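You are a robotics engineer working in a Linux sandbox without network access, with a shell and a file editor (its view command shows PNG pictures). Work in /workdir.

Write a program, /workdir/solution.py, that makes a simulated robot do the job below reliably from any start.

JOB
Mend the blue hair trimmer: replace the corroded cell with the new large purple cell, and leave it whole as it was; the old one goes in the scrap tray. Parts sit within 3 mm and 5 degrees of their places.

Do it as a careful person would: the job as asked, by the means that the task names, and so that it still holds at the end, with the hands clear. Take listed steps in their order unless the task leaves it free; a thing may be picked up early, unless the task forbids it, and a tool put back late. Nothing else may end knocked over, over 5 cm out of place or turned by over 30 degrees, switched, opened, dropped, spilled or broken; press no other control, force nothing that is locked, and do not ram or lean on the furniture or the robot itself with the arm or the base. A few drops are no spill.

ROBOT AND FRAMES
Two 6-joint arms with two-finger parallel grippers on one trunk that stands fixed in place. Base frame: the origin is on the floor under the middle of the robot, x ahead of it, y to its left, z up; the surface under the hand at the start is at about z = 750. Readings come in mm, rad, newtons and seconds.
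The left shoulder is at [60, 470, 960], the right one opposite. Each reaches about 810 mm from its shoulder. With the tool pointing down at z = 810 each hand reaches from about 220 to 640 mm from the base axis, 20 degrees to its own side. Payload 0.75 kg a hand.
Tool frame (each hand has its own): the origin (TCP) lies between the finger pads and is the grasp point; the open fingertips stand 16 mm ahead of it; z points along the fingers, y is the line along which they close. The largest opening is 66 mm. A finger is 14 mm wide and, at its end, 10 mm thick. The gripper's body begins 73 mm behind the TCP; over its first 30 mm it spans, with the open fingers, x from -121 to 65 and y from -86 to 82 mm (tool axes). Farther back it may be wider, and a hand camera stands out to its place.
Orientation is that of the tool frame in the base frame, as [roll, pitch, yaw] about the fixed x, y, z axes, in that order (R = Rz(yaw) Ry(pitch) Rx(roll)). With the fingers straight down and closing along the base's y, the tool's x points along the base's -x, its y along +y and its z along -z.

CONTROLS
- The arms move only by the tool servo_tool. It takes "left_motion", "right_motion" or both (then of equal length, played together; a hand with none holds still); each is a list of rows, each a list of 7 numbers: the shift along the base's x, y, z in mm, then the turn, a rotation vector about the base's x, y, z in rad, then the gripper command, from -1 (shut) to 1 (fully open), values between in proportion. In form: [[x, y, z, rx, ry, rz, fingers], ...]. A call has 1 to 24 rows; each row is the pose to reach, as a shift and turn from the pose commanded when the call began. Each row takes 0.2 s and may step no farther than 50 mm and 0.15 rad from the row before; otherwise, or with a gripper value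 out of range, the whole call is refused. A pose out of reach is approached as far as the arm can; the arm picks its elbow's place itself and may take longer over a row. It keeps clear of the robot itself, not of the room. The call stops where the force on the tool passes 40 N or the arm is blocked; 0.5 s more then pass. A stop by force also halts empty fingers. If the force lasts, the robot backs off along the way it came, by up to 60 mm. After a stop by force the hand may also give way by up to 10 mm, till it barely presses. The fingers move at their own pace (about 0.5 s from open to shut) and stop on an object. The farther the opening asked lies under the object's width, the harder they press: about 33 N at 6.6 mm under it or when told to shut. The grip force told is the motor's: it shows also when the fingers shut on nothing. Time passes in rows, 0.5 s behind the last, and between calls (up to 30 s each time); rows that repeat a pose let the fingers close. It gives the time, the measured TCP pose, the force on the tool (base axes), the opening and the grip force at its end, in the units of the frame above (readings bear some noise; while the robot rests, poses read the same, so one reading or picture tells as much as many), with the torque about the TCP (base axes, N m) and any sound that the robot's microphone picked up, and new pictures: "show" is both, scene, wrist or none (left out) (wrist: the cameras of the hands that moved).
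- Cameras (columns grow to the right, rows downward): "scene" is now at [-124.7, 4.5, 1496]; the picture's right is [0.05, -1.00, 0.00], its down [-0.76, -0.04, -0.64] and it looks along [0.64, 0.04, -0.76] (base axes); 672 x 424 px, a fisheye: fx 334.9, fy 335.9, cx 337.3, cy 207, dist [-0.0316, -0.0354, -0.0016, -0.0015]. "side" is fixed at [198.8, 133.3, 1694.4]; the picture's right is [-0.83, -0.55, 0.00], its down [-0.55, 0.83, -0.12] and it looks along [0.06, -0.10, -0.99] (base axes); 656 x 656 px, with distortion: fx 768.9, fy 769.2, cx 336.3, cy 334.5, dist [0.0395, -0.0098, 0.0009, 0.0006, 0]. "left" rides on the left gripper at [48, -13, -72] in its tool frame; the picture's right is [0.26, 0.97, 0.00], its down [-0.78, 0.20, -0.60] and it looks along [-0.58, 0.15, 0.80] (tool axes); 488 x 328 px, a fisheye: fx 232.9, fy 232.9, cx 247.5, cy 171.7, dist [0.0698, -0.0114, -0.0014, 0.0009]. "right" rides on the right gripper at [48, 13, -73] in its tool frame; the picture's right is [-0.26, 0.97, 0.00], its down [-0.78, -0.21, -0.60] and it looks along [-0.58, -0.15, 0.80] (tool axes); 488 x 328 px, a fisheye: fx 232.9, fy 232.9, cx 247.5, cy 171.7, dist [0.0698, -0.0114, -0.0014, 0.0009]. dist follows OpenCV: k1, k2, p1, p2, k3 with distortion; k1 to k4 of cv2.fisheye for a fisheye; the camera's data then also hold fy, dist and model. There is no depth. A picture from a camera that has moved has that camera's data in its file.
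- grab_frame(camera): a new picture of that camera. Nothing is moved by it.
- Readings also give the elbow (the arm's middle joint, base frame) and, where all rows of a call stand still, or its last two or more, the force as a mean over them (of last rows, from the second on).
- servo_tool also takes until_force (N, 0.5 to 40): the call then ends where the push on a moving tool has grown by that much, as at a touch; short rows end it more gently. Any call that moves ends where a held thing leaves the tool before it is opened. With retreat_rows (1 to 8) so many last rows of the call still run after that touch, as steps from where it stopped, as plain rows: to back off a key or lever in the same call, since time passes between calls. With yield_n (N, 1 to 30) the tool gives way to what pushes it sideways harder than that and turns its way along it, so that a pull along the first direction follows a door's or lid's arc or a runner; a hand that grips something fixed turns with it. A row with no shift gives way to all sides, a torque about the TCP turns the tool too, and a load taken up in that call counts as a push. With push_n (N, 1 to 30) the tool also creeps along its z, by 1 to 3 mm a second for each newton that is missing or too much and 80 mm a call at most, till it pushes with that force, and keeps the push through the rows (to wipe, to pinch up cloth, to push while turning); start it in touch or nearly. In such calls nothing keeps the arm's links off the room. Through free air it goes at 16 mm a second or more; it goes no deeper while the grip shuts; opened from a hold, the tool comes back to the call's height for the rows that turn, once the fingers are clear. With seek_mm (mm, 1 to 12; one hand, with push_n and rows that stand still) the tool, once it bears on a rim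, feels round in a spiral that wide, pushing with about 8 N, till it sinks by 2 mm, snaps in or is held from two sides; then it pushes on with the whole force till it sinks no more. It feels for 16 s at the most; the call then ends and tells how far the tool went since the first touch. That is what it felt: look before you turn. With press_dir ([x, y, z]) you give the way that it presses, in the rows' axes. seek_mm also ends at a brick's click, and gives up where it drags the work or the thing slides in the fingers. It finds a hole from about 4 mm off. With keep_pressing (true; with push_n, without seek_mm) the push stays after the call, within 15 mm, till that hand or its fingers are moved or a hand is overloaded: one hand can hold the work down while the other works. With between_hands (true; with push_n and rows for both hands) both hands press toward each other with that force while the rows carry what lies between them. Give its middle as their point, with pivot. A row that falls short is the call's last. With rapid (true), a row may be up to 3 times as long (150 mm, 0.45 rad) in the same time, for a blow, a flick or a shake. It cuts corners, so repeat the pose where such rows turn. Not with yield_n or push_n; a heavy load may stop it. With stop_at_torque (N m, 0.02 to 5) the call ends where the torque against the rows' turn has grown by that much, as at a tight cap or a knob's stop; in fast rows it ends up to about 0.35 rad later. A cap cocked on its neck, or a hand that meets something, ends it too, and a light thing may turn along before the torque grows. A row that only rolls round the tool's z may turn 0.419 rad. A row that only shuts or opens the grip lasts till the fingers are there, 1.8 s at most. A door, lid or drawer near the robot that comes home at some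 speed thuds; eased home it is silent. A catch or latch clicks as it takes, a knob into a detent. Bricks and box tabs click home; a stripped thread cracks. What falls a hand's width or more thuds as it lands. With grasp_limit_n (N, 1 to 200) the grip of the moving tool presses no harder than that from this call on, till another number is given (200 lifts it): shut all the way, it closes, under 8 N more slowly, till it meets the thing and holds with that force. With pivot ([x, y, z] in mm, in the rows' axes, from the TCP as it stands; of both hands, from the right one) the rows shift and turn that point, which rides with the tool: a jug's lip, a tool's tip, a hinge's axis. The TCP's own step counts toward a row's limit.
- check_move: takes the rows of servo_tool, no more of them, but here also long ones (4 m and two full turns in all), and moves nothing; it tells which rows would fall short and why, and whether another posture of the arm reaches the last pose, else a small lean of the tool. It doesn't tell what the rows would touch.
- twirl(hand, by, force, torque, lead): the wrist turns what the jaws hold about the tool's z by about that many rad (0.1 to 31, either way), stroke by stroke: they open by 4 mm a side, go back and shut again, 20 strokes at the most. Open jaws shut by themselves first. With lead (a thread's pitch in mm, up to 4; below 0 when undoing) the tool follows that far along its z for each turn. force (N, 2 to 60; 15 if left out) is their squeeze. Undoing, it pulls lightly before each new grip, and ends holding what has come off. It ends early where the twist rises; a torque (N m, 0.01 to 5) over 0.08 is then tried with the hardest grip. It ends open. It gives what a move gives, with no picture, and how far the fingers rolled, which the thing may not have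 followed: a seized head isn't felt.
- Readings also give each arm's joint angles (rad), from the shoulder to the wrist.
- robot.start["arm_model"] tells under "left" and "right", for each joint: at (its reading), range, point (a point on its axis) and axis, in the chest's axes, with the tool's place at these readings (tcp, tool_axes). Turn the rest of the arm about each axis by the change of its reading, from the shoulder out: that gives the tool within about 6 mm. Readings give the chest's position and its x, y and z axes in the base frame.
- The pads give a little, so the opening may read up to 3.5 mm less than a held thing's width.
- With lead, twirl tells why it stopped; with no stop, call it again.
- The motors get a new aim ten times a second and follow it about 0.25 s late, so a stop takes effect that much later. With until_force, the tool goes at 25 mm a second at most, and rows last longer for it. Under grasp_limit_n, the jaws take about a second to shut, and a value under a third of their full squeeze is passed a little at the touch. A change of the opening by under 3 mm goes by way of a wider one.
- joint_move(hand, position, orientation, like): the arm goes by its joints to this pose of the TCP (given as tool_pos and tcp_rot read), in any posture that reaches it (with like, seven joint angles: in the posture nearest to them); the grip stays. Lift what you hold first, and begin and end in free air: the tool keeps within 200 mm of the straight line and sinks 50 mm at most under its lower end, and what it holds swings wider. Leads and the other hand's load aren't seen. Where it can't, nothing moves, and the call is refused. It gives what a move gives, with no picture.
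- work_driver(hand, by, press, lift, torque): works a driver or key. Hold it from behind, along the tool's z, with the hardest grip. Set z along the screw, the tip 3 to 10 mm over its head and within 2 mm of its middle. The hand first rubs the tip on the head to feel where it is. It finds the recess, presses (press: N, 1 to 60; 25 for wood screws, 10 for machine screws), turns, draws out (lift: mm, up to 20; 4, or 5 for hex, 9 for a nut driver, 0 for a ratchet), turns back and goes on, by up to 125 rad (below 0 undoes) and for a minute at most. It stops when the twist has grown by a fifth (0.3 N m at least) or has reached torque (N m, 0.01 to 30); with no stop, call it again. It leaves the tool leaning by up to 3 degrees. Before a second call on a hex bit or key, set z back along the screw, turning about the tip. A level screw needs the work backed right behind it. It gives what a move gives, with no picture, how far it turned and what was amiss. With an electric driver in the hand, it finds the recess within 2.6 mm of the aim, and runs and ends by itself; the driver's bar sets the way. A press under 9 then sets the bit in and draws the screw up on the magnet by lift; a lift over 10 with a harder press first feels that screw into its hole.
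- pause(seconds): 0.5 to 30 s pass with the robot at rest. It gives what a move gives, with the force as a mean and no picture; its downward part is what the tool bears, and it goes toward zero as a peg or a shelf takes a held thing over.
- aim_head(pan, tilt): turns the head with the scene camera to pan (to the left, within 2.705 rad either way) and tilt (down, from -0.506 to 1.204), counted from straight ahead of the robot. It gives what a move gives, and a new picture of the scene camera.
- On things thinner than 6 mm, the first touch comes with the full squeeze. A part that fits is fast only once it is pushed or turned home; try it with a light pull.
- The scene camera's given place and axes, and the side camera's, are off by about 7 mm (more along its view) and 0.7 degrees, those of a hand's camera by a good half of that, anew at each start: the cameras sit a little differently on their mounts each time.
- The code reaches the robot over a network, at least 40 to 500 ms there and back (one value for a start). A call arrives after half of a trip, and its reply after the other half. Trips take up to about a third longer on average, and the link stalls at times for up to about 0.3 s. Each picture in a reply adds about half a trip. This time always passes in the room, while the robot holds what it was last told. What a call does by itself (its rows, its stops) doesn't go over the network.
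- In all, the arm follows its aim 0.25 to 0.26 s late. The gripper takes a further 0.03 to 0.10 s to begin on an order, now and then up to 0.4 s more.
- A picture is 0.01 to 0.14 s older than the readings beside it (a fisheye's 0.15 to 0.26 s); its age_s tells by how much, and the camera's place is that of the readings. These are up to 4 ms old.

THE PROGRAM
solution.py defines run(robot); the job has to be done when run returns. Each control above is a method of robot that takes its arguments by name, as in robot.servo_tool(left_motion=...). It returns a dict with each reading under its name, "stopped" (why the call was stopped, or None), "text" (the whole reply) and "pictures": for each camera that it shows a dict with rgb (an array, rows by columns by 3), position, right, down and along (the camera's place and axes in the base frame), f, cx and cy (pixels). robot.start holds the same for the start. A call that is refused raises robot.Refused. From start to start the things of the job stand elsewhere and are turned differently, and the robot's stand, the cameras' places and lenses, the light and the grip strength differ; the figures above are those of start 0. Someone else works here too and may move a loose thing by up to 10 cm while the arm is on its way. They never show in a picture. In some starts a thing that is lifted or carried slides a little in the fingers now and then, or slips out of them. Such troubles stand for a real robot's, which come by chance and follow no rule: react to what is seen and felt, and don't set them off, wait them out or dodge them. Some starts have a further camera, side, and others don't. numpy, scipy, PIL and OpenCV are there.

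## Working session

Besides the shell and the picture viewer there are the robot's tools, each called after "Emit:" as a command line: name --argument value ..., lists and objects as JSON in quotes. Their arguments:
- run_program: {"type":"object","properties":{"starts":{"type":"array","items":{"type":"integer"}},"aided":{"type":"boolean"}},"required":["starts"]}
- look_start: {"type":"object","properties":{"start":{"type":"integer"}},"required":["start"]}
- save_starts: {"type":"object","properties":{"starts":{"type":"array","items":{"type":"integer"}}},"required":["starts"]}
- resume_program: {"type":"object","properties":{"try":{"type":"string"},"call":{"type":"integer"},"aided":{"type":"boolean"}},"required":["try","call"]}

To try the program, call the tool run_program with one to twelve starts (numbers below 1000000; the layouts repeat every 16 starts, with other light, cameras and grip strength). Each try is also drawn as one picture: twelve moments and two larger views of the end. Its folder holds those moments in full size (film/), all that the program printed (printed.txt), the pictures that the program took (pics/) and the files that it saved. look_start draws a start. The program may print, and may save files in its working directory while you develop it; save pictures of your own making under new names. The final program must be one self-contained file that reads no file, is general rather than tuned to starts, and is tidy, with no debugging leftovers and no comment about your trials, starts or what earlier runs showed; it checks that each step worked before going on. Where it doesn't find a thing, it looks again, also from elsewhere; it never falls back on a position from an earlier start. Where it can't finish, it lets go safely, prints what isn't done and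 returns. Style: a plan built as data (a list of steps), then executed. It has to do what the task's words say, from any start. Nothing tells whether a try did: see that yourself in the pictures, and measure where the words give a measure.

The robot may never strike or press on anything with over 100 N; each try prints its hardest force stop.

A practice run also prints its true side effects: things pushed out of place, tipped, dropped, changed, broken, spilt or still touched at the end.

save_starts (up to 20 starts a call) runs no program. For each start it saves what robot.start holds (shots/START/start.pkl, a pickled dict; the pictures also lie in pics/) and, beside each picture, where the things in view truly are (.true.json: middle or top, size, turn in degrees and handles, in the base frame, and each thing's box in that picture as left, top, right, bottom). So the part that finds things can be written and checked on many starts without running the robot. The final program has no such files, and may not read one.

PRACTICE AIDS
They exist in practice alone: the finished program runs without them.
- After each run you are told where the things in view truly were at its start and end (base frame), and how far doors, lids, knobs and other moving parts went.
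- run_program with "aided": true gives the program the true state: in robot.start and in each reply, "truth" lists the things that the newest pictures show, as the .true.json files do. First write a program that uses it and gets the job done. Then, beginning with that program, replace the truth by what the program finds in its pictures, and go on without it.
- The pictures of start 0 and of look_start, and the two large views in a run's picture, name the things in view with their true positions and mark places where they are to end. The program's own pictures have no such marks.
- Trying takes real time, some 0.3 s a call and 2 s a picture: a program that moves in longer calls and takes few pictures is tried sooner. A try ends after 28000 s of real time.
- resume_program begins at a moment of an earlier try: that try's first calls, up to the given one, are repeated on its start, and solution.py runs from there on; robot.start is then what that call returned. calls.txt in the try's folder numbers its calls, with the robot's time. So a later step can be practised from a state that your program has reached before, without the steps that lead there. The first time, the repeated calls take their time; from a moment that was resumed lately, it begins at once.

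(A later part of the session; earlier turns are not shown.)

Emit:
run_program --starts '[132,133,134,135,136,137,138,139,140,141,142,143]'

```text
start 132: the program ran to its end; ended at 397 s after 216 calls; force stops 0; side effects: none; picture: runs/056_start132/film.png
truly, at the start (base frame, mm): large trimmer shell middle [353.0, 22.0, 764.0], turned -104.0 degrees; large purple cell middle [251.0, -60.0, 759.0], turned 76.0 degrees; blue trimmer cover middle [349.0, 5.0, 769.0], turned -104.0 degrees; scrap tray top [280.0, -185.0, 754.0], turned -90.0 degrees; scrap tray middle [280.0, -185.0, 762.0], turned -90.0 degrees; flux brush middle [468.0, -253.0, 754.0], turned -92.0 degrees; brass wool pot middle [534.0, -168.0, 766.0], turned 90.0 degrees; battery cell middle [505.0, -80.0, 759.0], turned 180.0 degrees; flux tin lid middle [534.0, -248.0, 768.0], turned 90.0 degrees; flux tin middle [534.0, -248.0, 761.0], turned 90.0 degrees; battery cell middle [505.0, -38.0, 759.0], turned 180.0 degrees; spare cell tray middle [505.0, -40.0, 754.0], turned 90.0 degrees; cordless soldering iron middle [604.0, -200.0, 784.0], turned 90.0 degrees; battery cell middle [505.0, 4.0, 759.0], turned 180.0 degrees; computer mouse middle [535.0, -350.0, 772.0], turned 174.0 degrees; soldering iron stand middle [604.0, -228.0, 770.0], turned 90.0 degrees
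truly, at the end (base frame, mm): large trimmer shell middle [346.0, 22.0, 764.0], turned -108.0 degrees; large trimmer motor middle [356.0, 53.0, 763.0], turned -108.0 degrees; switch board middle [346.0, 20.0, 764.0], turned -108.0 degrees; large purple cell middle [331.0, -28.0, 763.0], turned -106.0 degrees; blue trimmer cover middle [341.0, 6.0, 769.0], turned -107.0 degrees; corroded cell middle [288.0, -181.0, 763.0], turned 89.0 degrees; scrap tray top [280.0, -185.0, 754.0], turned -90.0 degrees; new parts tray middle [275.0, 220.0, 756.0], turned -90.0 degrees; stubby screwdriver middle [468.0, -410.0, 766.0], turned 95.0 degrees; contact cleaner nozzle middle [534.0, -516.0, 964.0], slid to -0.0 (shut 0.0, open 3.0); scrap tray middle [280.0, -185.0, 762.0], turned -90.0 degrees; contact cleaner can middle [534.0, -508.0, 853.0], turned 90.0 degrees; cell charger plug middle [525.0, 327.0, 806.0], turned 0.0 degrees; flux brush middle [468.0, -253.0, 754.0], turned -92.0 degrees; computer mouse middle [535.0, -350.0, 772.0], turned 174.0 degrees; clear tape roll middle [532.0, -448.0, 762.0], turned 90.0 degrees
truly, parts that move: contact cleaner nozzle slides from 0 (shut) to 3 (open) mm: -0 at the start, -0 to -0 on the way, -0 at the end; charger button slides from 0 (shut) to 1 (open) mm: -0 at the start, -0 to -0 on the way, -0 at the end; cell charger spring contact slides from -1 (shut) to 2 (open) mm: -0.6 at the start, -0.6 to -0.6 on the way, -0.6 at the end; soldering iron button slides from 0 (shut) to 1 (open) mm: -0 at the start, -0 to -0 on the way, -0 at the end
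Trouble: the fingers don't get round the new cell
Done: the trimmer has its new cell and is closed; the corroded cell is in the scrap tray.

start 133: the program ran to its end; ended at 425 s after 252 calls; force stops 0; side effects: none; picture: runs/056_start133/film.png
truly, at the start (base frame, mm): large trimmer shell middle [408.0, 15.0, 764.0], turned -118.0 degrees; large purple cell middle [364.0, 272.0, 759.0], turned 120.0 degrees; blue trimmer cover middle [400.0, 0.0, 769.0], turned -118.0 degrees; scrap tray top [421.0, -165.0, 754.0], turned 104.0 degrees; new parts tray middle [375.0, 170.0, 756.0], turned -90.0 degrees; scrap tray middle [421.0, -165.0, 762.0], turned 104.0 degrees; cell charger plug middle [625.0, 277.0, 806.0], turned 0.0 degrees; cell charger cord middle [634.0, 185.0, 757.0]; battery cell middle [605.0, -130.0, 759.0], turned 180.0 degrees; battery cell middle [605.0, -88.0, 759.0], turned 180.0 degrees; spare cell tray middle [605.0, -90.0, 754.0], turned 90.0 degrees; battery cell middle [605.0, -46.0, 759.0], turned 180.0 degrees; flux brush middle [568.0, -303.0, 754.0], turned -92.0 degrees; charger button middle [658.0, 70.0, 775.0], slid to -0.0 (shut 0.0, open 1.0); brass wool pot middle [634.0, -218.0, 766.0], turned 90.0 degrees; cell charger middle [670.0, 40.0, 768.0], turned -90.0 degrees
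truly, at the end (base frame, mm): large trimmer shell middle [409.0, 16.0, 764.0], turned -118.0 degrees; large purple cell middle [385.0, -30.0, 763.0], turned -118.0 degrees; blue trimmer cover middle [401.0, 1.0, 769.0], turned -118.0 degrees; corroded cell middle [424.0, -161.0, 763.0], turned 103.0 degrees; scrap tray top [421.0, -165.0, 754.0], turned 104.0 degrees; new parts tray middle [375.0, 170.0, 756.0], turned -90.0 degrees; scrap tray middle [421.0, -165.0, 762.0], turned 104.0 degrees; stubby screwdriver middle [568.0, -460.0, 766.0], turned 95.0 degrees; flux brush middle [568.0, -303.0, 754.0], turned -92.0 degrees; contact cleaner nozzle middle [634.0, -566.0, 964.0], slid to -0.0 (shut 0.0, open 3.0); cell charger plug middle [625.0, 277.0, 806.0], turned 0.0 degrees; contact cleaner can middle [634.0, -558.0, 853.0], turned 90.0 degrees; computer mouse middle [635.0, -400.0, 772.0], turned 174.0 degrees; clear tape roll middle [632.0, -498.0, 762.0], turned 90.0 degrees; flux tin lid middle [634.0, -298.0, 768.0], turned 90.0 degrees; flux tin middle [634.0, -298.0, 761.0], turned 90.0 degrees
truly, parts that move: charger button slides from 0 (shut) to 1 (open) mm: -0 at the start, -0 to -0 on the way, -0 at the end; contact cleaner nozzle slides from 0 (shut) to 3 (open) mm: -0 at the start, -0 to -0 on the way, -0 at the end; cell charger spring contact slides from -1 (shut) to 2 (open) mm: -0.6 at the start, -0.6 to -0.6 on the way, -0.6 at the end
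Done: the trimmer has its new cell and is closed; the corroded cell is in the scrap tray.

start 134: the program ran to its end; ended at 594 s after 340 calls; force stops 0; side effects: none; picture: runs/056_start134/film.png
truly, at the start (base frame, mm): large trimmer shell middle [381.0, 90.0, 764.0], turned -63.0 degrees; large purple cell middle [368.0, 422.0, 759.0], turned 153.0 degrees; blue trimmer cover middle [389.0, 75.0, 769.0], turned -63.0 degrees; scrap tray top [330.0, -85.0, 754.0], turned -90.0 degrees; scrap tray middle [330.0, -85.0, 762.0], turned -90.0 degrees; new parts tray middle [325.0, 320.0, 756.0], turned -90.0 degrees; cell charger plug middle [575.0, 427.0, 806.0], turned 0.0 degrees; cell charger cord middle [584.0, 335.0, 757.0]; flux brush middle [518.0, -153.0, 754.0], turned -92.0 degrees; battery cell middle [555.0, 20.0, 759.0], turned 180.0 degrees; brass wool pot middle [584.0, -68.0, 766.0], turned 90.0 degrees; charger button middle [608.0, 220.0, 775.0], slid to -0.0 (shut 0.0, open 1.0); flux tin lid middle [584.0, -148.0, 768.0], turned 90.0 degrees; battery cell middle [555.0, 62.0, 759.0], turned 180.0 degrees; flux tin middle [584.0, -148.0, 761.0], turned 90.0 degrees; spare cell tray middle [555.0, 60.0, 754.0], turned 90.0 degrees
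truly, at the end (base frame, mm): large trimmer shell middle [387.0, 85.0, 764.0], turned -65.0 degrees; large purple cell middle [409.0, 37.0, 763.0], turned -65.0 degrees; blue trimmer cover middle [394.0, 69.0, 769.0], turned -65.0 degrees; corroded cell middle [331.0, -81.0, 763.0], turned -90.0 degrees; scrap tray top [330.0, -85.0, 754.0], turned -90.0 degrees; new parts tray middle [325.0, 320.0, 756.0], turned -90.0 degrees; contact cleaner nozzle middle [584.0, -416.0, 964.0], slid to -0.0 (shut 0.0, open 3.0); stubby screwdriver middle [518.0, -310.0, 766.0], turned 95.0 degrees; contact cleaner can middle [584.0, -408.0, 853.0], turned 90.0 degrees; cell charger plug middle [575.0, 427.0, 806.0], turned 0.0 degrees; clear tape roll middle [582.0, -348.0, 762.0], turned 90.0 degrees; cell charger cord middle [584.0, 335.0, 757.0]; stiff cleaning brush middle [522.0, -582.0, 754.0], turned 93.0 degrees; scrap tray middle [330.0, -85.0, 762.0], turned -90.0 degrees; computer mouse middle [585.0, -250.0, 772.0], turned 174.0 degrees; flux brush middle [518.0, -153.0, 754.0], turned -92.0 degrees
truly, parts that move: charger button slides from 0 (shut) to 1 (open) mm: -0 at the start, -0 to -0 on the way, -0 at the end; contact cleaner nozzle slides from 0 (shut) to 3 (open) mm: -0 at the start, -0 to -0 on the way, -0 at the end; cell charger spring contact slides from -1 (shut) to 2 (open) mm: -0.6 at the start, -0.6 to -0.6 on the way, -0.6 at the end; soldering iron button slides from 0 (shut) to 1 (open) mm: -0 at the start, -0 to -0 on the way, -0 at the end
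Done: the trimmer has its new cell and is closed; the corroded cell is in the scrap tray.

start 135: the program ran to its end; ended at 553 s after 306 calls; force stops 0; side effects: none; picture: runs/056_start135/film.png
truly, at the start (base frame, mm): large trimmer shell middle [357.0, 77.0, 764.0], turned -127.0 degrees; large purple cell middle [329.0, 200.0, 759.0], turned 11.0 degrees; blue trimmer cover middle [347.0, 63.0, 769.0], turned -127.0 degrees; scrap tray top [330.0, -135.0, 754.0], turned -90.0 degrees; new parts tray middle [325.0, 270.0, 756.0], turned -90.0 degrees; scrap tray middle [330.0, -135.0, 762.0], turned -90.0 degrees; cell charger plug middle [575.0, 377.0, 806.0], turned 0.0 degrees; cell charger cord middle [584.0, 285.0, 757.0]; charger button middle [608.0, 170.0, 775.0], slid to -0.0 (shut 0.0, open 1.0); battery cell middle [555.0, -30.0, 759.0], turned -180.0 degrees; battery cell middle [555.0, 12.0, 759.0], turned -180.0 degrees; battery cell middle [555.0, 54.0, 759.0], turned -180.0 degrees; spare cell tray middle [555.0, 10.0, 754.0], turned 90.0 degrees; flux brush middle [518.0, -203.0, 754.0], turned -92.0 degrees; cell charger middle [620.0, 140.0, 768.0], turned -90.0 degrees; brass wool pot middle [584.0, -118.0, 766.0], turned 90.0 degrees
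truly, at the end (base frame, mm): large trimmer shell middle [327.0, 32.0, 764.0], turned 51.0 degrees; large purple cell middle [360.0, 73.0, 763.0], turned 52.0 degrees; blue trimmer cover middle [337.0, 45.0, 769.0], turned 51.0 degrees; corroded cell middle [330.0, -135.0, 763.0], turned -90.0 degrees; scrap tray top [330.0, -135.0, 754.0], turned -90.0 degrees; new parts tray middle [325.0, 270.0, 756.0], turned -90.0 degrees; stubby screwdriver middle [518.0, -360.0, 766.0], turned 95.0 degrees; contact cleaner nozzle middle [584.0, -466.0, 964.0], slid to -0.0 (shut 0.0, open 3.0); contact cleaner can middle [584.0, -458.0, 853.0], turned 90.0 degrees; cell charger plug middle [575.0, 377.0, 806.0], turned 0.0 degrees; scrap tray middle [330.0, -135.0, 762.0], turned -90.0 degrees; clear tape roll middle [582.0, -398.0, 762.0], turned 90.0 degrees; computer mouse middle [585.0, -300.0, 772.0], turned 174.0 degrees; flux brush middle [518.0, -203.0, 754.0], turned -92.0 degrees; cell charger cord middle [584.0, 285.0, 757.0]; flux tin lid middle [584.0, -198.0, 768.0], turned 90.0 degrees
truly, parts that move: charger button slides from 0 (shut) to 1 (open) mm: -0 at the start, -0 to -0 on the way, -0 at the end; contact cleaner nozzle slides from 0 (shut) to 3 (open) mm: -0 at the start, -0 to -0 on the way, -0 at the end; cell tester spring contact slides from -1 (shut) to 2 (open) mm: -0.6 at the start, -0.6 to -0.6 on the way, -0.6 at the end; cell charger spring contact slides from -1 (shut) to 2 (open) mm: -0.6 at the start, -0.6 to -0.6 on the way, -0.6 at the end; soldering iron button slides from 0 (shut) to 1 (open) mm: -0 at the start, -0 to -0 on the way, -0 at the end
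Trouble: the trimmer lies elsewhere
Done: the trimmer has its new cell and is closed; the corroded cell is in the scrap tray.

start 136: the program ran to its end; ended at 608 s after 350 calls; force stops 0; side effects: none; picture: runs/056_start136/film.png
truly, at the start (base frame, mm): large trimmer shell middle [423.0, -24.0, 764.0], turned -129.0 degrees; large purple cell middle [387.0, 131.0, 759.0], turned 36.0 degrees; blue trimmer cover middle [412.0, -37.0, 769.0], turned -129.0 degrees; scrap tray top [430.0, -185.0, 754.0], turned -90.0 degrees; new parts tray middle [425.0, 220.0, 756.0], turned -90.0 degrees; scrap tray middle [430.0, -185.0, 762.0], turned -90.0 degrees; battery cell middle [655.0, 4.0, 759.0], turned 180.0 degrees; battery cell middle [655.0, -38.0, 759.0], turned 180.0 degrees; spare cell tray middle [655.0, -40.0, 754.0], turned 90.0 degrees; battery cell middle [655.0, -80.0, 759.0], turned 180.0 degrees; cell charger cord middle [684.0, 235.0, 757.0]; cell charger plug middle [675.0, 327.0, 806.0], turned 0.0 degrees; cell charger middle [720.0, 90.0, 768.0], turned -90.0 degrees
truly, at the end (base frame, mm): large trimmer shell middle [425.0, -16.0, 764.0], turned -130.0 degrees; large trimmer motor middle [445.0, 8.0, 763.0], turned -130.0 degrees; switch board middle [423.0, -18.0, 764.0], turned -130.0 degrees; large purple cell middle [391.0, -56.0, 763.0], turned -131.0 degrees; blue trimmer cover middle [414.0, -29.0, 769.0], turned -130.0 degrees; corroded cell middle [436.0, -182.0, 763.0], turned -91.0 degrees; scrap tray top [430.0, -185.0, 754.0], turned -90.0 degrees; new parts tray middle [425.0, 220.0, 756.0], turned -90.0 degrees; scrap tray middle [430.0, -185.0, 762.0], turned -90.0 degrees; stubby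 screwdriver middle [618.0, -410.0, 766.0], turned 95.0 degrees; flux brush middle [618.0, -253.0, 754.0], turned -92.0 degrees; contact cleaner nozzle middle [684.0, -516.0, 964.0], slid to -0.0 (shut 0.0, open 3.0); cell charger plug middle [675.0, 327.0, 806.0], turned 0.0 degrees; contact cleaner can middle [684.0, -508.0, 853.0], turned 90.0 degrees
truly, parts that move: contact cleaner nozzle slides from 0 (shut) to 3 (open) mm: -0 at the start, -0 to -0 on the way, -0 at the end; charger button slides from 0 (shut) to 1 (open) mm: -0 at the start, -0 to -0 on the way, -0 at the end; soldering iron button slides from 0 (shut) to 1 (open) mm: -0 at the start, -0 to -0 on the way, -0 at the end
Trouble: stopped in row 3 (right hand): the held thing left the tool; the commanded pose is now the measured one
Done: the trimmer has its new cell and is closed; the corroded cell is in the scrap tray.

start 137: the program ran to its end; ended at 565 s after 276 calls; force stops 0; side effects: none; picture: runs/056_start137/film.png
truly, at the start (base frame, mm): large trimmer shell middle [387.0, -55.0, 764.0], turned -168.0 degrees; large purple cell middle [318.0, 45.0, 759.0], turned 77.0 degrees; blue trimmer cover middle [370.0, -59.0, 769.0], turned -168.0 degrees; scrap tray top [380.0, -235.0, 754.0], turned -90.0 degrees; scrap tray middle [380.0, -235.0, 762.0], turned -90.0 degrees; new parts tray middle [375.0, 170.0, 756.0], turned -90.0 degrees; battery cell middle [605.0, -130.0, 759.0], turned -180.0 degrees; flux brush middle [568.0, -303.0, 754.0], turned -92.0 degrees; battery cell middle [605.0, -88.0, 759.0], turned -180.0 degrees; spare cell tray middle [605.0, -90.0, 754.0], turned 90.0 degrees
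truly, at the end (base frame, mm): large trimmer shell middle [386.0, -45.0, 764.0], turned -172.0 degrees; large trimmer motor middle [418.0, -41.0, 763.0], turned -172.0 degrees; switch board middle [383.0, -46.0, 764.0], turned -172.0 degrees; large purple cell middle [334.0, -53.0, 763.0], turned -173.0 degrees; blue trimmer cover middle [369.0, -48.0, 769.0], turned -171.0 degrees; corroded cell middle [386.0, -231.0, 763.0], turned 90.0 degrees; scrap tray top [380.0, -235.0, 754.0], turned -90.0 degrees; scrap tray middle [380.0, -235.0, 762.0], turned -90.0 degrees; new parts tray middle [375.0, 170.0, 756.0], turned -90.0 degrees; stubby screwdriver middle [568.0, -460.0, 766.0], turned 95.0 degrees; flux brush middle [568.0, -303.0, 754.0], turned -92.0 degrees; contact cleaner nozzle middle [634.0, -566.0, 964.0], slid to -0.0 (shut 0.0, open 3.0); computer mouse middle [635.0, -400.0, 772.0], turned 174.0 degrees; contact cleaner can middle [634.0, -558.0, 853.0], turned 90.0 degrees; cell charger plug middle [625.0, 277.0, 806.0], turned 0.0 degrees; flux tin lid middle [634.0, -298.0, 768.0], turned 90.0 degrees
truly, parts that move: contact cleaner nozzle slides from 0 (shut) to 3 (open) mm: -0 at the start, -0 to -0 on the way, -0 at the end; charger button slides from 0 (shut) to 1 (open) mm: -0 at the start, -0 to -0 on the way, -0 at the end; cell charger spring contact slides from -1 (shut) to 2 (open) mm: -0.6 at the start, -0.6 to -0.6 on the way, -0.6 at the end
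Done: the trimmer has its new cell and is closed; the corroded cell is in the scrap tray.

start 138: the program ran to its end; ended at 599 s after 355 calls; force stops 0; side effects: none; picture: runs/056_start138/film.png
truly, at the start (base frame, mm): large trimmer shell middle [396.0, -44.0, 764.0], turned -129.0 degrees; large purple cell middle [278.0, 6.0, 759.0], turned -82.0 degrees; blue trimmer cover middle [385.0, -58.0, 769.0], turned -129.0 degrees; scrap tray top [330.0, -235.0, 754.0], turned -90.0 degrees; new parts tray middle [325.0, 170.0, 756.0], turned -90.0 degrees; flux brush middle [518.0, -303.0, 754.0], turned -92.0 degrees; flux tin lid middle [584.0, -298.0, 768.0], turned 90.0 degrees; contact cleaner nozzle middle [584.0, -566.0, 964.0], slid to -0.0 (shut 0.0, open 3.0); computer mouse middle [585.0, -400.0, 772.0], turned 174.0 degrees; flux tin middle [584.0, -298.0, 761.0], turned 90.0 degrees; stubby screwdriver middle [518.0, -460.0, 766.0], turned 95.0 degrees; soldering iron button middle [654.0, -268.0, 794.0], slid to -0.0 (shut 0.0, open 1.0); brass wool pot middle [584.0, -218.0, 766.0], turned 90.0 degrees; cordless soldering iron middle [654.0, -250.0, 784.0], turned 90.0 degrees; contact cleaner can middle [584.0, -558.0, 853.0], turned 90.0 degrees; scrap tray middle [330.0, -235.0, 762.0], turned -90.0 degrees
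truly, at the end (base frame, mm): large trimmer shell middle [408.0, -38.0, 764.0], turned -131.0 degrees; large trimmer motor middle [429.0, -14.0, 763.0], turned -131.0 degrees; switch board middle [406.0, -41.0, 764.0], turned -131.0 degrees; large purple cell middle [373.0, -78.0, 763.0], turned -130.0 degrees; blue trimmer cover middle [397.0, -51.0, 769.0], turned -131.0 degrees; corroded cell middle [331.0, -232.0, 763.0], turned -90.0 degrees; scrap tray top [330.0, -235.0, 754.0], turned -90.0 degrees; scrap tray middle [330.0, -235.0, 762.0], turned -90.0 degrees; new parts tray middle [325.0, 170.0, 756.0], turned -90.0 degrees; stubby screwdriver middle [518.0, -460.0, 766.0], turned 95.0 degrees; flux brush middle [518.0, -303.0, 754.0], turned -92.0 degrees; contact cleaner nozzle middle [584.0, -566.0, 964.0], slid to -0.0 (shut 0.0, open 3.0); computer mouse middle [585.0, -400.0, 772.0], turned 174.0 degrees; contact cleaner can middle [584.0, -558.0, 853.0], turned 90.0 degrees; cell charger plug middle [575.0, 277.0, 806.0], turned 0.0 degrees; flux tin lid middle [584.0, -298.0, 768.0], turned 90.0 degrees
truly, parts that move: contact cleaner nozzle slides from 0 (shut) to 3 (open) mm: -0 at the start, -0 to -0 on the way, -0 at the end; soldering iron button slides from 0 (shut) to 1 (open) mm: -0 at the start, -0 to -0 on the way, -0 at the end; charger button slides from 0 (shut) to 1 (open) mm: -0 at the start, -0 to -0 on the way, -0 at the end; cell charger spring contact slides from -1 (shut) to 2 (open) mm: -0.6 at the start, -0.6 to -0.6 on the way, -0.6 at the end; cell tester spring contact slides from -1 (shut) to 2 (open) mm: -0.6 at the start, -0.6 to -0.6 on the way, -0.6 at the end
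Trouble: the trimmer isn't where it was
Trouble: the cover lies elsewhere
Done: the trimmer has its new cell and is closed; the corroded cell is in the scrap tray.

start 139: the program ran to its end; ended at 490 s after 308 calls; force stops 0; side effects: none; picture: runs/056_start139/film.png
truly, at the start (base frame, mm): large trimmer shell middle [488.0, 88.0, 764.0], turned -133.0 degrees; large purple cell middle [556.0, 223.0, 759.0], turned 82.0 degrees; blue trimmer cover middle [476.0, 75.0, 769.0], turned -133.0 degrees; scrap tray top [430.0, -85.0, 754.0], turned -90.0 degrees; new parts tray middle [425.0, 320.0, 756.0], turned -90.0 degrees; scrap tray middle [430.0, -85.0, 762.0], turned -90.0 degrees; cell charger plug middle [675.0, 427.0, 806.0], turned 0.0 degrees; cell charger cord middle [684.0, 335.0, 757.0]; charger button middle [708.0, 220.0, 775.0], slid to -0.0 (shut 0.0, open 1.0); battery cell middle [655.0, 104.0, 759.0], turned 180.0 degrees; flux brush middle [618.0, -153.0, 754.0], turned -92.0 degrees; cell charger spring contact middle [737.0, 212.0, 780.0], slid to -0.6 (shut -1.0, open 2.0); cell charger middle [720.0, 190.0, 768.0], turned -90.0 degrees; battery cell middle [655.0, 62.0, 759.0], turned 180.0 degrees; battery cell middle [655.0, 20.0, 759.0], turned 180.0 degrees; spare cell tray middle [655.0, 60.0, 754.0], turned 90.0 degrees
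truly, at the end (base frame, mm): large trimmer shell middle [490.0, 87.0, 764.0], turned -136.0 degrees; large purple cell middle [452.0, 50.0, 764.0], turned -137.0 degrees; blue trimmer cover middle [478.0, 75.0, 769.0], turned -136.0 degrees; corroded cell middle [437.0, -82.0, 763.0], turned -89.0 degrees; scrap tray top [431.0, -85.0, 754.0], turned -90.0 degrees; new parts tray middle [425.0, 320.0, 756.0], turned -90.0 degrees; stubby screwdriver middle [618.0, -310.0, 766.0], turned 95.0 degrees; scrap tray middle [431.0, -85.0, 762.0], turned -90.0 degrees; contact cleaner nozzle middle [684.0, -416.0, 964.0], slid to -0.0 (shut 0.0, open 3.0); contact cleaner can middle [684.0, -408.0, 853.0], turned 90.0 degrees; cell charger plug middle [675.0, 427.0, 806.0], turned 0.0 degrees; stiff cleaning brush middle [622.0, -582.0, 754.0], turned 93.0 degrees
truly, parts that move: charger button slides from 0 (shut) to 1 (open) mm: -0 at the start, -0 to -0 on the way, -0 at the end; cell charger spring contact slides from -1 (shut) to 2 (open) mm: -0.6 at the start, -0.6 to -0.6 on the way, -0.6 at the end; contact cleaner nozzle slides from 0 (shut) to 3 (open) mm: -0 at the start, -0 to -0 on the way, -0 at the end; soldering iron button slides from 0 (shut) to 1 (open) mm: -0 at the start, -0 to -0 on the way, -0 at the end
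Done: the trimmer has its new cell and is closed; the corroded cell is in the scrap tray.

start 140: the program ran to its end; ended at 442 s after 275 calls; force stops 0; side effects: none; picture: runs/056_start140/film.png
truly, at the start (base frame, mm): large trimmer shell middle [405.0, 95.0, 764.0], turned -118.0 degrees; large purple cell middle [296.0, 244.0, 759.0], turned 116.0 degrees; blue trimmer cover middle [397.0, 80.0, 769.0], turned -118.0 degrees; scrap tray top [380.0, -135.0, 754.0], turned -90.0 degrees; new parts tray middle [375.0, 270.0, 756.0], turned -90.0 degrees; scrap tray middle [380.0, -135.0, 762.0], turned -90.0 degrees; cell charger plug middle [625.0, 377.0, 806.0], turned 0.0 degrees; cell charger cord middle [634.0, 285.0, 757.0]; charger button middle [658.0, 170.0, 775.0], slid to -0.0 (shut 0.0, open 1.0); battery cell middle [605.0, 54.0, 759.0], turned 180.0 degrees; battery cell middle [605.0, 12.0, 759.0], turned 180.0 degrees; cell charger middle [670.0, 140.0, 768.0], turned -90.0 degrees; spare cell tray middle [605.0, 10.0, 754.0], turned 90.0 degrees; battery cell middle [605.0, -30.0, 759.0], turned 180.0 degrees
truly, at the end (base frame, mm): large trimmer shell middle [405.0, 90.0, 764.0], turned -120.0 degrees; large purple cell middle [378.0, 45.0, 763.0], turned -120.0 degrees; blue trimmer cover middle [396.0, 75.0, 769.0], turned -121.0 degrees; corroded cell middle [384.0, -133.0, 763.0], turned 89.0 degrees; scrap tray top [380.0, -135.0, 754.0], turned -90.0 degrees; new parts tray middle [375.0, 270.0, 756.0], turned -90.0 degrees; scrap tray middle [380.0, -135.0, 762.0], turned -90.0 degrees; stubby screwdriver middle [568.0, -360.0, 766.0], turned 95.0 degrees; contact cleaner nozzle middle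 [634.0, -466.0, 964.0], slid to -0.0 (shut 0.0, open 3.0); cell charger plug middle [625.0, 377.0, 806.0], turned 0.0 degrees; contact cleaner can middle [634.0, -458.0, 853.0], turned 90.0 degrees; flux brush middle [568.0, -203.0, 754.0], turned -92.0 degrees; clear tape roll middle [632.0, -398.0, 762.0], turned 90.0 degrees; computer mouse middle [635.0, -300.0, 772.0], turned 174.0 degrees; cell charger cord middle [634.0, 285.0, 757.0]; stiff cleaning brush middle [572.0, -632.0, 754.0], turned 93.0 degrees
truly, parts that move: charger button slides from 0 (shut) to 1 (open) mm: -0 at the start, -0 to -0 on the way, -0 at the end; contact cleaner nozzle slides from 0 (shut) to 3 (open) mm: -0 at the start, -0 to -0 on the way, -0 at the end; cell charger spring contact slides from -1 (shut) to 2 (open) mm: -0.6 at the start, -0.6 to -0.6 on the way, -0.6 at the end; soldering iron button slides from 0 (shut) to 1 (open) mm: -0 at the start, -0 to -0 on the way, -0 at the end
Done: the trimmer has its new cell and is closed; the corroded cell is in the scrap tray.

start 141: the program ran to its end; ended at 331 s after 211 calls; force stops 0; side effects: none; picture: runs/056_start141/film.png
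truly, at the start (base frame, mm): large trimmer shell middle [388.0, -23.0, 764.0], turned -84.0 degrees; large purple cell middle [314.0, -13.0, 759.0], turned -111.0 degrees; blue trimmer cover middle [390.0, -40.0, 769.0], turned -84.0 degrees; scrap tray top [380.0, -235.0, 754.0], turned -90.0 degrees; new parts tray middle [375.0, 170.0, 756.0], turned -90.0 degrees; scrap tray middle [380.0, -235.0, 762.0], turned -90.0 degrees; battery cell middle [605.0, -46.0, 759.0], turned 180.0 degrees; charger button middle [658.0, 70.0, 775.0], slid to -0.0 (shut 0.0, open 1.0); battery cell middle [605.0, -88.0, 759.0], turned 180.0 degrees; spare cell tray middle [605.0, -90.0, 754.0], turned 90.0 degrees; cell charger cord middle [634.0, 185.0, 757.0]; cell charger plug middle [625.0, 277.0, 806.0], turned 0.0 degrees; cell charger middle [670.0, 40.0, 768.0], turned -90.0 degrees; battery cell middle [605.0, -130.0, 759.0], turned 180.0 degrees; cell charger spring contact middle [687.0, 62.0, 780.0], slid to -0.6 (shut -1.0, open 2.0); flux brush middle [568.0, -303.0, 754.0], turned -92.0 degrees
truly, at the end (base frame, mm): large trimmer shell middle [384.0, -21.0, 764.0], turned -89.0 degrees; large trimmer motor middle [383.0, 11.0, 763.0], turned -89.0 degrees; switch board middle [384.0, -24.0, 764.0], turned -89.0 degrees; large purple cell middle [384.0, -74.0, 763.0], turned -89.0 degrees; blue trimmer cover middle [384.0, -38.0, 769.0], turned -89.0 degrees; corroded cell middle [380.0, -235.0, 763.0], turned -90.0 degrees; scrap tray top [380.0, -235.0, 754.0], turned -90.0 degrees; scrap tray middle [380.0, -235.0, 762.0], turned -90.0 degrees; new parts tray middle [375.0, 170.0, 756.0], turned -90.0 degrees; stubby screwdriver middle [568.0, -460.0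, 766.0], turned 95.0 degrees; flux brush middle [568.0, -303.0, 754.0], turned -92.0 degrees; contact cleaner nozzle middle [634.0, -566.0, 964.0], slid to -0.0 (shut 0.0, open 3.0); cell charger plug middle [625.0, 277.0, 806.0], turned 0.0 degrees; contact cleaner can middle [634.0, -558.0, 853.0], turned 90.0 degrees; computer mouse middle [635.0, -400.0, 772.0], turned 174.0 degrees; clear tape roll middle [632.0, -498.0, 762.0], turned 90.0 degrees
truly, parts that move: charger button slides from 0 (shut) to 1 (open) mm: -0 at the start, -0 to -0 on the way, -0 at the end; cell charger spring contact slides from -1 (shut) to 2 (open) mm: -0.6 at the start, -0.6 to -0.6 on the way, -0.6 at the end; contact cleaner nozzle slides from 0 (shut) to 3 (open) mm: -0 at the start, -0 to -0 on the way, -0 at the end
Done: the trimmer has its new cell and is closed; the corroded cell is in the scrap tray.

start 142: the program ran to its end; ended at 335 s after 202 calls; force stops 0; side effects: none; picture: runs/056_start142/film.png
truly, at the start (base frame, mm): large trimmer shell middle [427.0, 4.0, 764.0], turned -103.0 degrees; large purple cell middle [542.0, -110.0, 759.0], turned 77.0 degrees; blue trimmer cover middle [423.0, -12.0, 769.0], turned -103.0 degrees; scrap tray top [430.0, -235.0, 754.0], turned -90.0 degrees; scrap tray middle [430.0, -235.0, 762.0], turned -90.0 degrees; new parts tray middle [425.0, 170.0, 756.0], turned -90.0 degrees
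truly, at the end (base frame, mm): large trimmer shell middle [419.0, 7.0, 764.0], turned -107.0 degrees; large trimmer motor middle [428.0, 38.0, 763.0], turned -107.0 degrees; switch board middle [418.0, 4.0, 764.0], turned -107.0 degrees; large purple cell middle [403.0, -43.0, 763.0], turned -106.0 degrees; blue trimmer cover middle [414.0, -9.0, 769.0], turned -107.0 degrees; corroded cell middle [432.0, -235.0, 763.0], turned -90.0 degrees; scrap tray top [430.0, -235.0, 754.0], turned -90.0 degrees; scrap tray middle [430.0, -235.0, 762.0], turned -90.0 degrees; new parts tray middle [425.0, 170.0, 756.0], turned -90.0 degrees; stubby screwdriver middle [618.0, -460.0, 766.0], turned 95.0 degrees; flux brush middle [618.0, -303.0, 754.0], turned -92.0 degrees
truly, parts that move: contact cleaner nozzle slides from 0 (shut) to 3 (open) mm: -0 at the start, -0 to -0 on the way, -0 at the end; charger button slides from 0 (shut) to 1 (open) mm: -0 at the start, -0 to -0 on the way, -0 at the end; cell tester spring contact slides from -1 (shut) to 2 (open) mm: -0.6 at the start, -0.6 to -0.6 on the way, -0.6 at the end; soldering iron button slides from 0 (shut) to 1 (open) mm: -0 at the start, -0 to -0 on the way, -0 at the end
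Done: the trimmer has its new cell and is closed; the corroded cell is in the scrap tray.

start 143: the program ran to its end; ended at 582 s after 319 calls; force stops 0; side effects: none; picture: runs/056_start143/film.png
truly, at the start (base frame, mm): large trimmer shell middle [400.0, 100.0, 764.0], turned -38.0 degrees; large purple cell middle [281.0, 388.0, 759.0], turned 149.0 degrees; blue trimmer cover middle [414.0, 89.0, 769.0], turned -38.0 degrees; scrap tray top [308.0, -48.0, 754.0], turned -179.0 degrees; scrap tray middle [308.0, -48.0, 762.0], turned -179.0 degrees; cell charger plug middle [575.0, 377.0, 806.0], turned 0.0 degrees; cell charger cord middle [584.0, 285.0, 757.0]; battery cell middle [555.0, -30.0, 759.0], turned 180.0 degrees; battery cell middle [555.0, 12.0, 759.0], turned 180.0 degrees; spare cell tray middle [555.0, 10.0, 754.0], turned 90.0 degrees; battery cell middle [555.0, 54.0, 759.0], turned 180.0 degrees; new parts tray middle [325.0, 270.0, 756.0], turned -90.0 degrees; flux brush middle [518.0, -203.0, 754.0], turned -92.0 degrees; brass wool pot middle [584.0, -118.0, 766.0], turned 90.0 degrees; charger button middle [608.0, 170.0, 775.0], slid to -0.0 (shut 0.0, open 1.0); flux tin lid middle [584.0, -198.0, 768.0], turned 90.0 degrees
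truly, at the end (base frame, mm): large trimmer shell middle [402.0, 96.0, 764.0], turned -38.0 degrees; large purple cell middle [443.0, 64.0, 763.0], turned -37.0 degrees; blue trimmer cover middle [415.0, 85.0, 769.0], turned -38.0 degrees; corroded cell middle [312.0, -48.0, 763.0], turned -1.0 degrees; scrap tray top [308.0, -48.0, 754.0], turned -179.0 degrees; new parts tray middle [325.0, 270.0, 756.0], turned -90.0 degrees; stubby screwdriver middle [518.0, -360.0, 766.0], turned 95.0 degrees; contact cleaner nozzle middle [584.0, -466.0, 964.0], slid to -0.0 (shut 0.0, open 3.0); cell charger plug middle [575.0, 377.0, 806.0], turned 0.0 degrees; contact cleaner can middle [584.0, -458.0, 853.0], turned 90.0 degrees; clear tape roll middle [582.0, -398.0, 762.0], turned 90.0 degrees; flux brush middle [518.0, -203.0, 754.0], turned -92.0 degrees; computer mouse middle [585.0, -300.0, 772.0], turned 174.0 degrees; cell charger cord middle [584.0, 285.0, 757.0]; stiff cleaning brush middle [522.0, -632.0, 754.0], turned 93.0 degrees; scrap tray middle [308.0, -48.0, 762.0], turned -179.0 degrees
truly, parts that move: charger button slides from 0 (shut) to 1 (open) mm: -0 at the start, -0 to -0 on the way, -0 at the end; contact cleaner nozzle slides from 0 (shut) to 3 (open) mm: -0 at the start, -0 to -0 on the way, -0 at the end; cell charger spring contact slides from -1 (shut) to 2 (open) mm: -0.6 at the start, -0.6 to -0.6 on the way, -0.6 at the end; soldering iron button slides from 0 (shut) to 1 (open) mm: -0 at the start, -0 to -0 on the way, -0 at the end
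Done: the trimmer has its new cell and is closed; the corroded cell is in the scrap tray.
```

View /workdir/runs/056_start135/film.png

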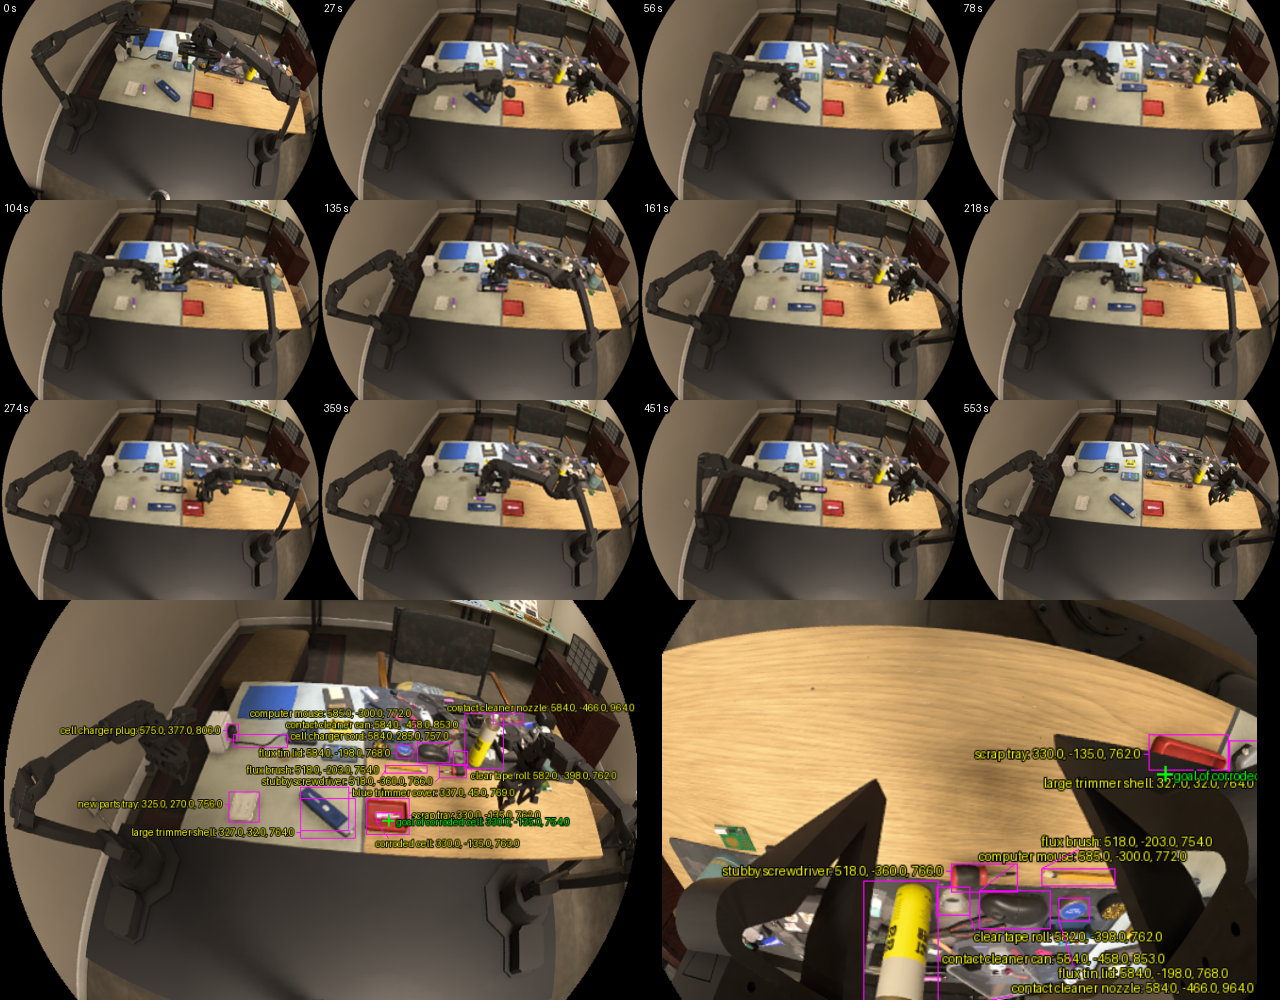

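```bash
cd /workdir && ls runs/056_start135 runs/056_start135/pics | head -60; cut -c1-170 runs/056_start135/calls.txt | head -70
```

```text
runs/056_start135:
calls.txt
film
film.png
pics
printed.txt
solution.py

runs/056_start135/pics:
000_left.json
000_left.png
000_right.json
000_right.png
000_scene.json
000_scene.png
000_side.json
000_side.png
003_scene.json
003_scene.png
004_scene.json
004_scene.png
007_left.json
007_left.png
011_left.json
011_left.png
018_left.json
018_left.png
021_left.json
021_left.png
025_left.json
025_left.png
029_left.json
029_left.png
032_left.json
032_left.png
044_left.json
044_left.png
048_left.json
048_left.png
050_left.json
050_left.png
060_left.json
060_left.png
071_right.json
071_right.png
073_right.json
073_right.png
077_right.json
077_right.png
097_right.json
097_right.png
099_right.json
099_right.png
112_right.json
112_right.png
118_left.json
118_left.png
121_left.json
121_left.png
129_left.json
1 1.8 s joint_move
2 4.2 s joint_move
3 5.4 s aim_head
4 5.6 s grab_frame
5 11.2 s servo_tool
6 11.3 s grab_frame
7 27.0 s servo_tool
8 29.0 s servo_tool
9 29.2 s grab_frame
10 36.1 s servo_tool
11 40.9 s servo_tool
12 41.8 s joint_move
13 46.6 s servo_tool
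14 46.8 s grab_frame
15 49.1 s servo_tool
16 49.2 s grab_frame
17 51.0 s servo_tool
18 52.0 s servo_tool
19 53.7 s servo_tool
20 53.8 s grab_frame
21 55.9 s servo_tool
22 57.8 s servo_tool
23 57.9 s grab_frame
24 61.1 s servo_tool
25 61.2 s grab_frame
26 63.1 s servo_tool
27 64.1 s servo_tool
28 65.2 s servo_tool
29 66.3 s servo_tool
30 67.3 s servo_tool
31 68.8 s servo_tool
32 70.2 s servo_tool
33 72.0 s servo_tool
34 73.5 s servo_tool
35 73.6 s grab_frame
36 76.4 s servo_tool
37 78.3 s servo_tool
38 78.5 s grab_frame
39 80.5 s servo_tool
40 80.7 s grab_frame
41 83.0 s servo_tool
42 84.1 s servo_tool
43 85.1 s servo_tool
44 86.2 s servo_tool
45 87.2 s servo_tool
46 88.3 s servo_tool
47 89.9 s servo_tool
48 90.0 s grab_frame
49 92.2 s servo_tool
50 93.2 s servo_tool
51 94.3 s servo_tool
52 95.4 s servo_tool
53 96.4 s servo_tool
54 97.8 s servo_tool
55 99.3 s servo_tool
56 104.1 s servo_tool
57 104.2 s grab_frame
58 106.5 s servo_tool
59 106.6 s grab_frame
60 108.4 s servo_tool
61 110.0 s servo_tool
62 110.2 s grab_frame
63 112.0 s servo_tool
64 113.0 s servo_tool
65 114.1 s servo_tool
66 115.5 s servo_tool
67 116.5 s servo_tool
68 117.8 s servo_tool
69 119.3 s servo_tool
70 120.7 s servo_tool
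```

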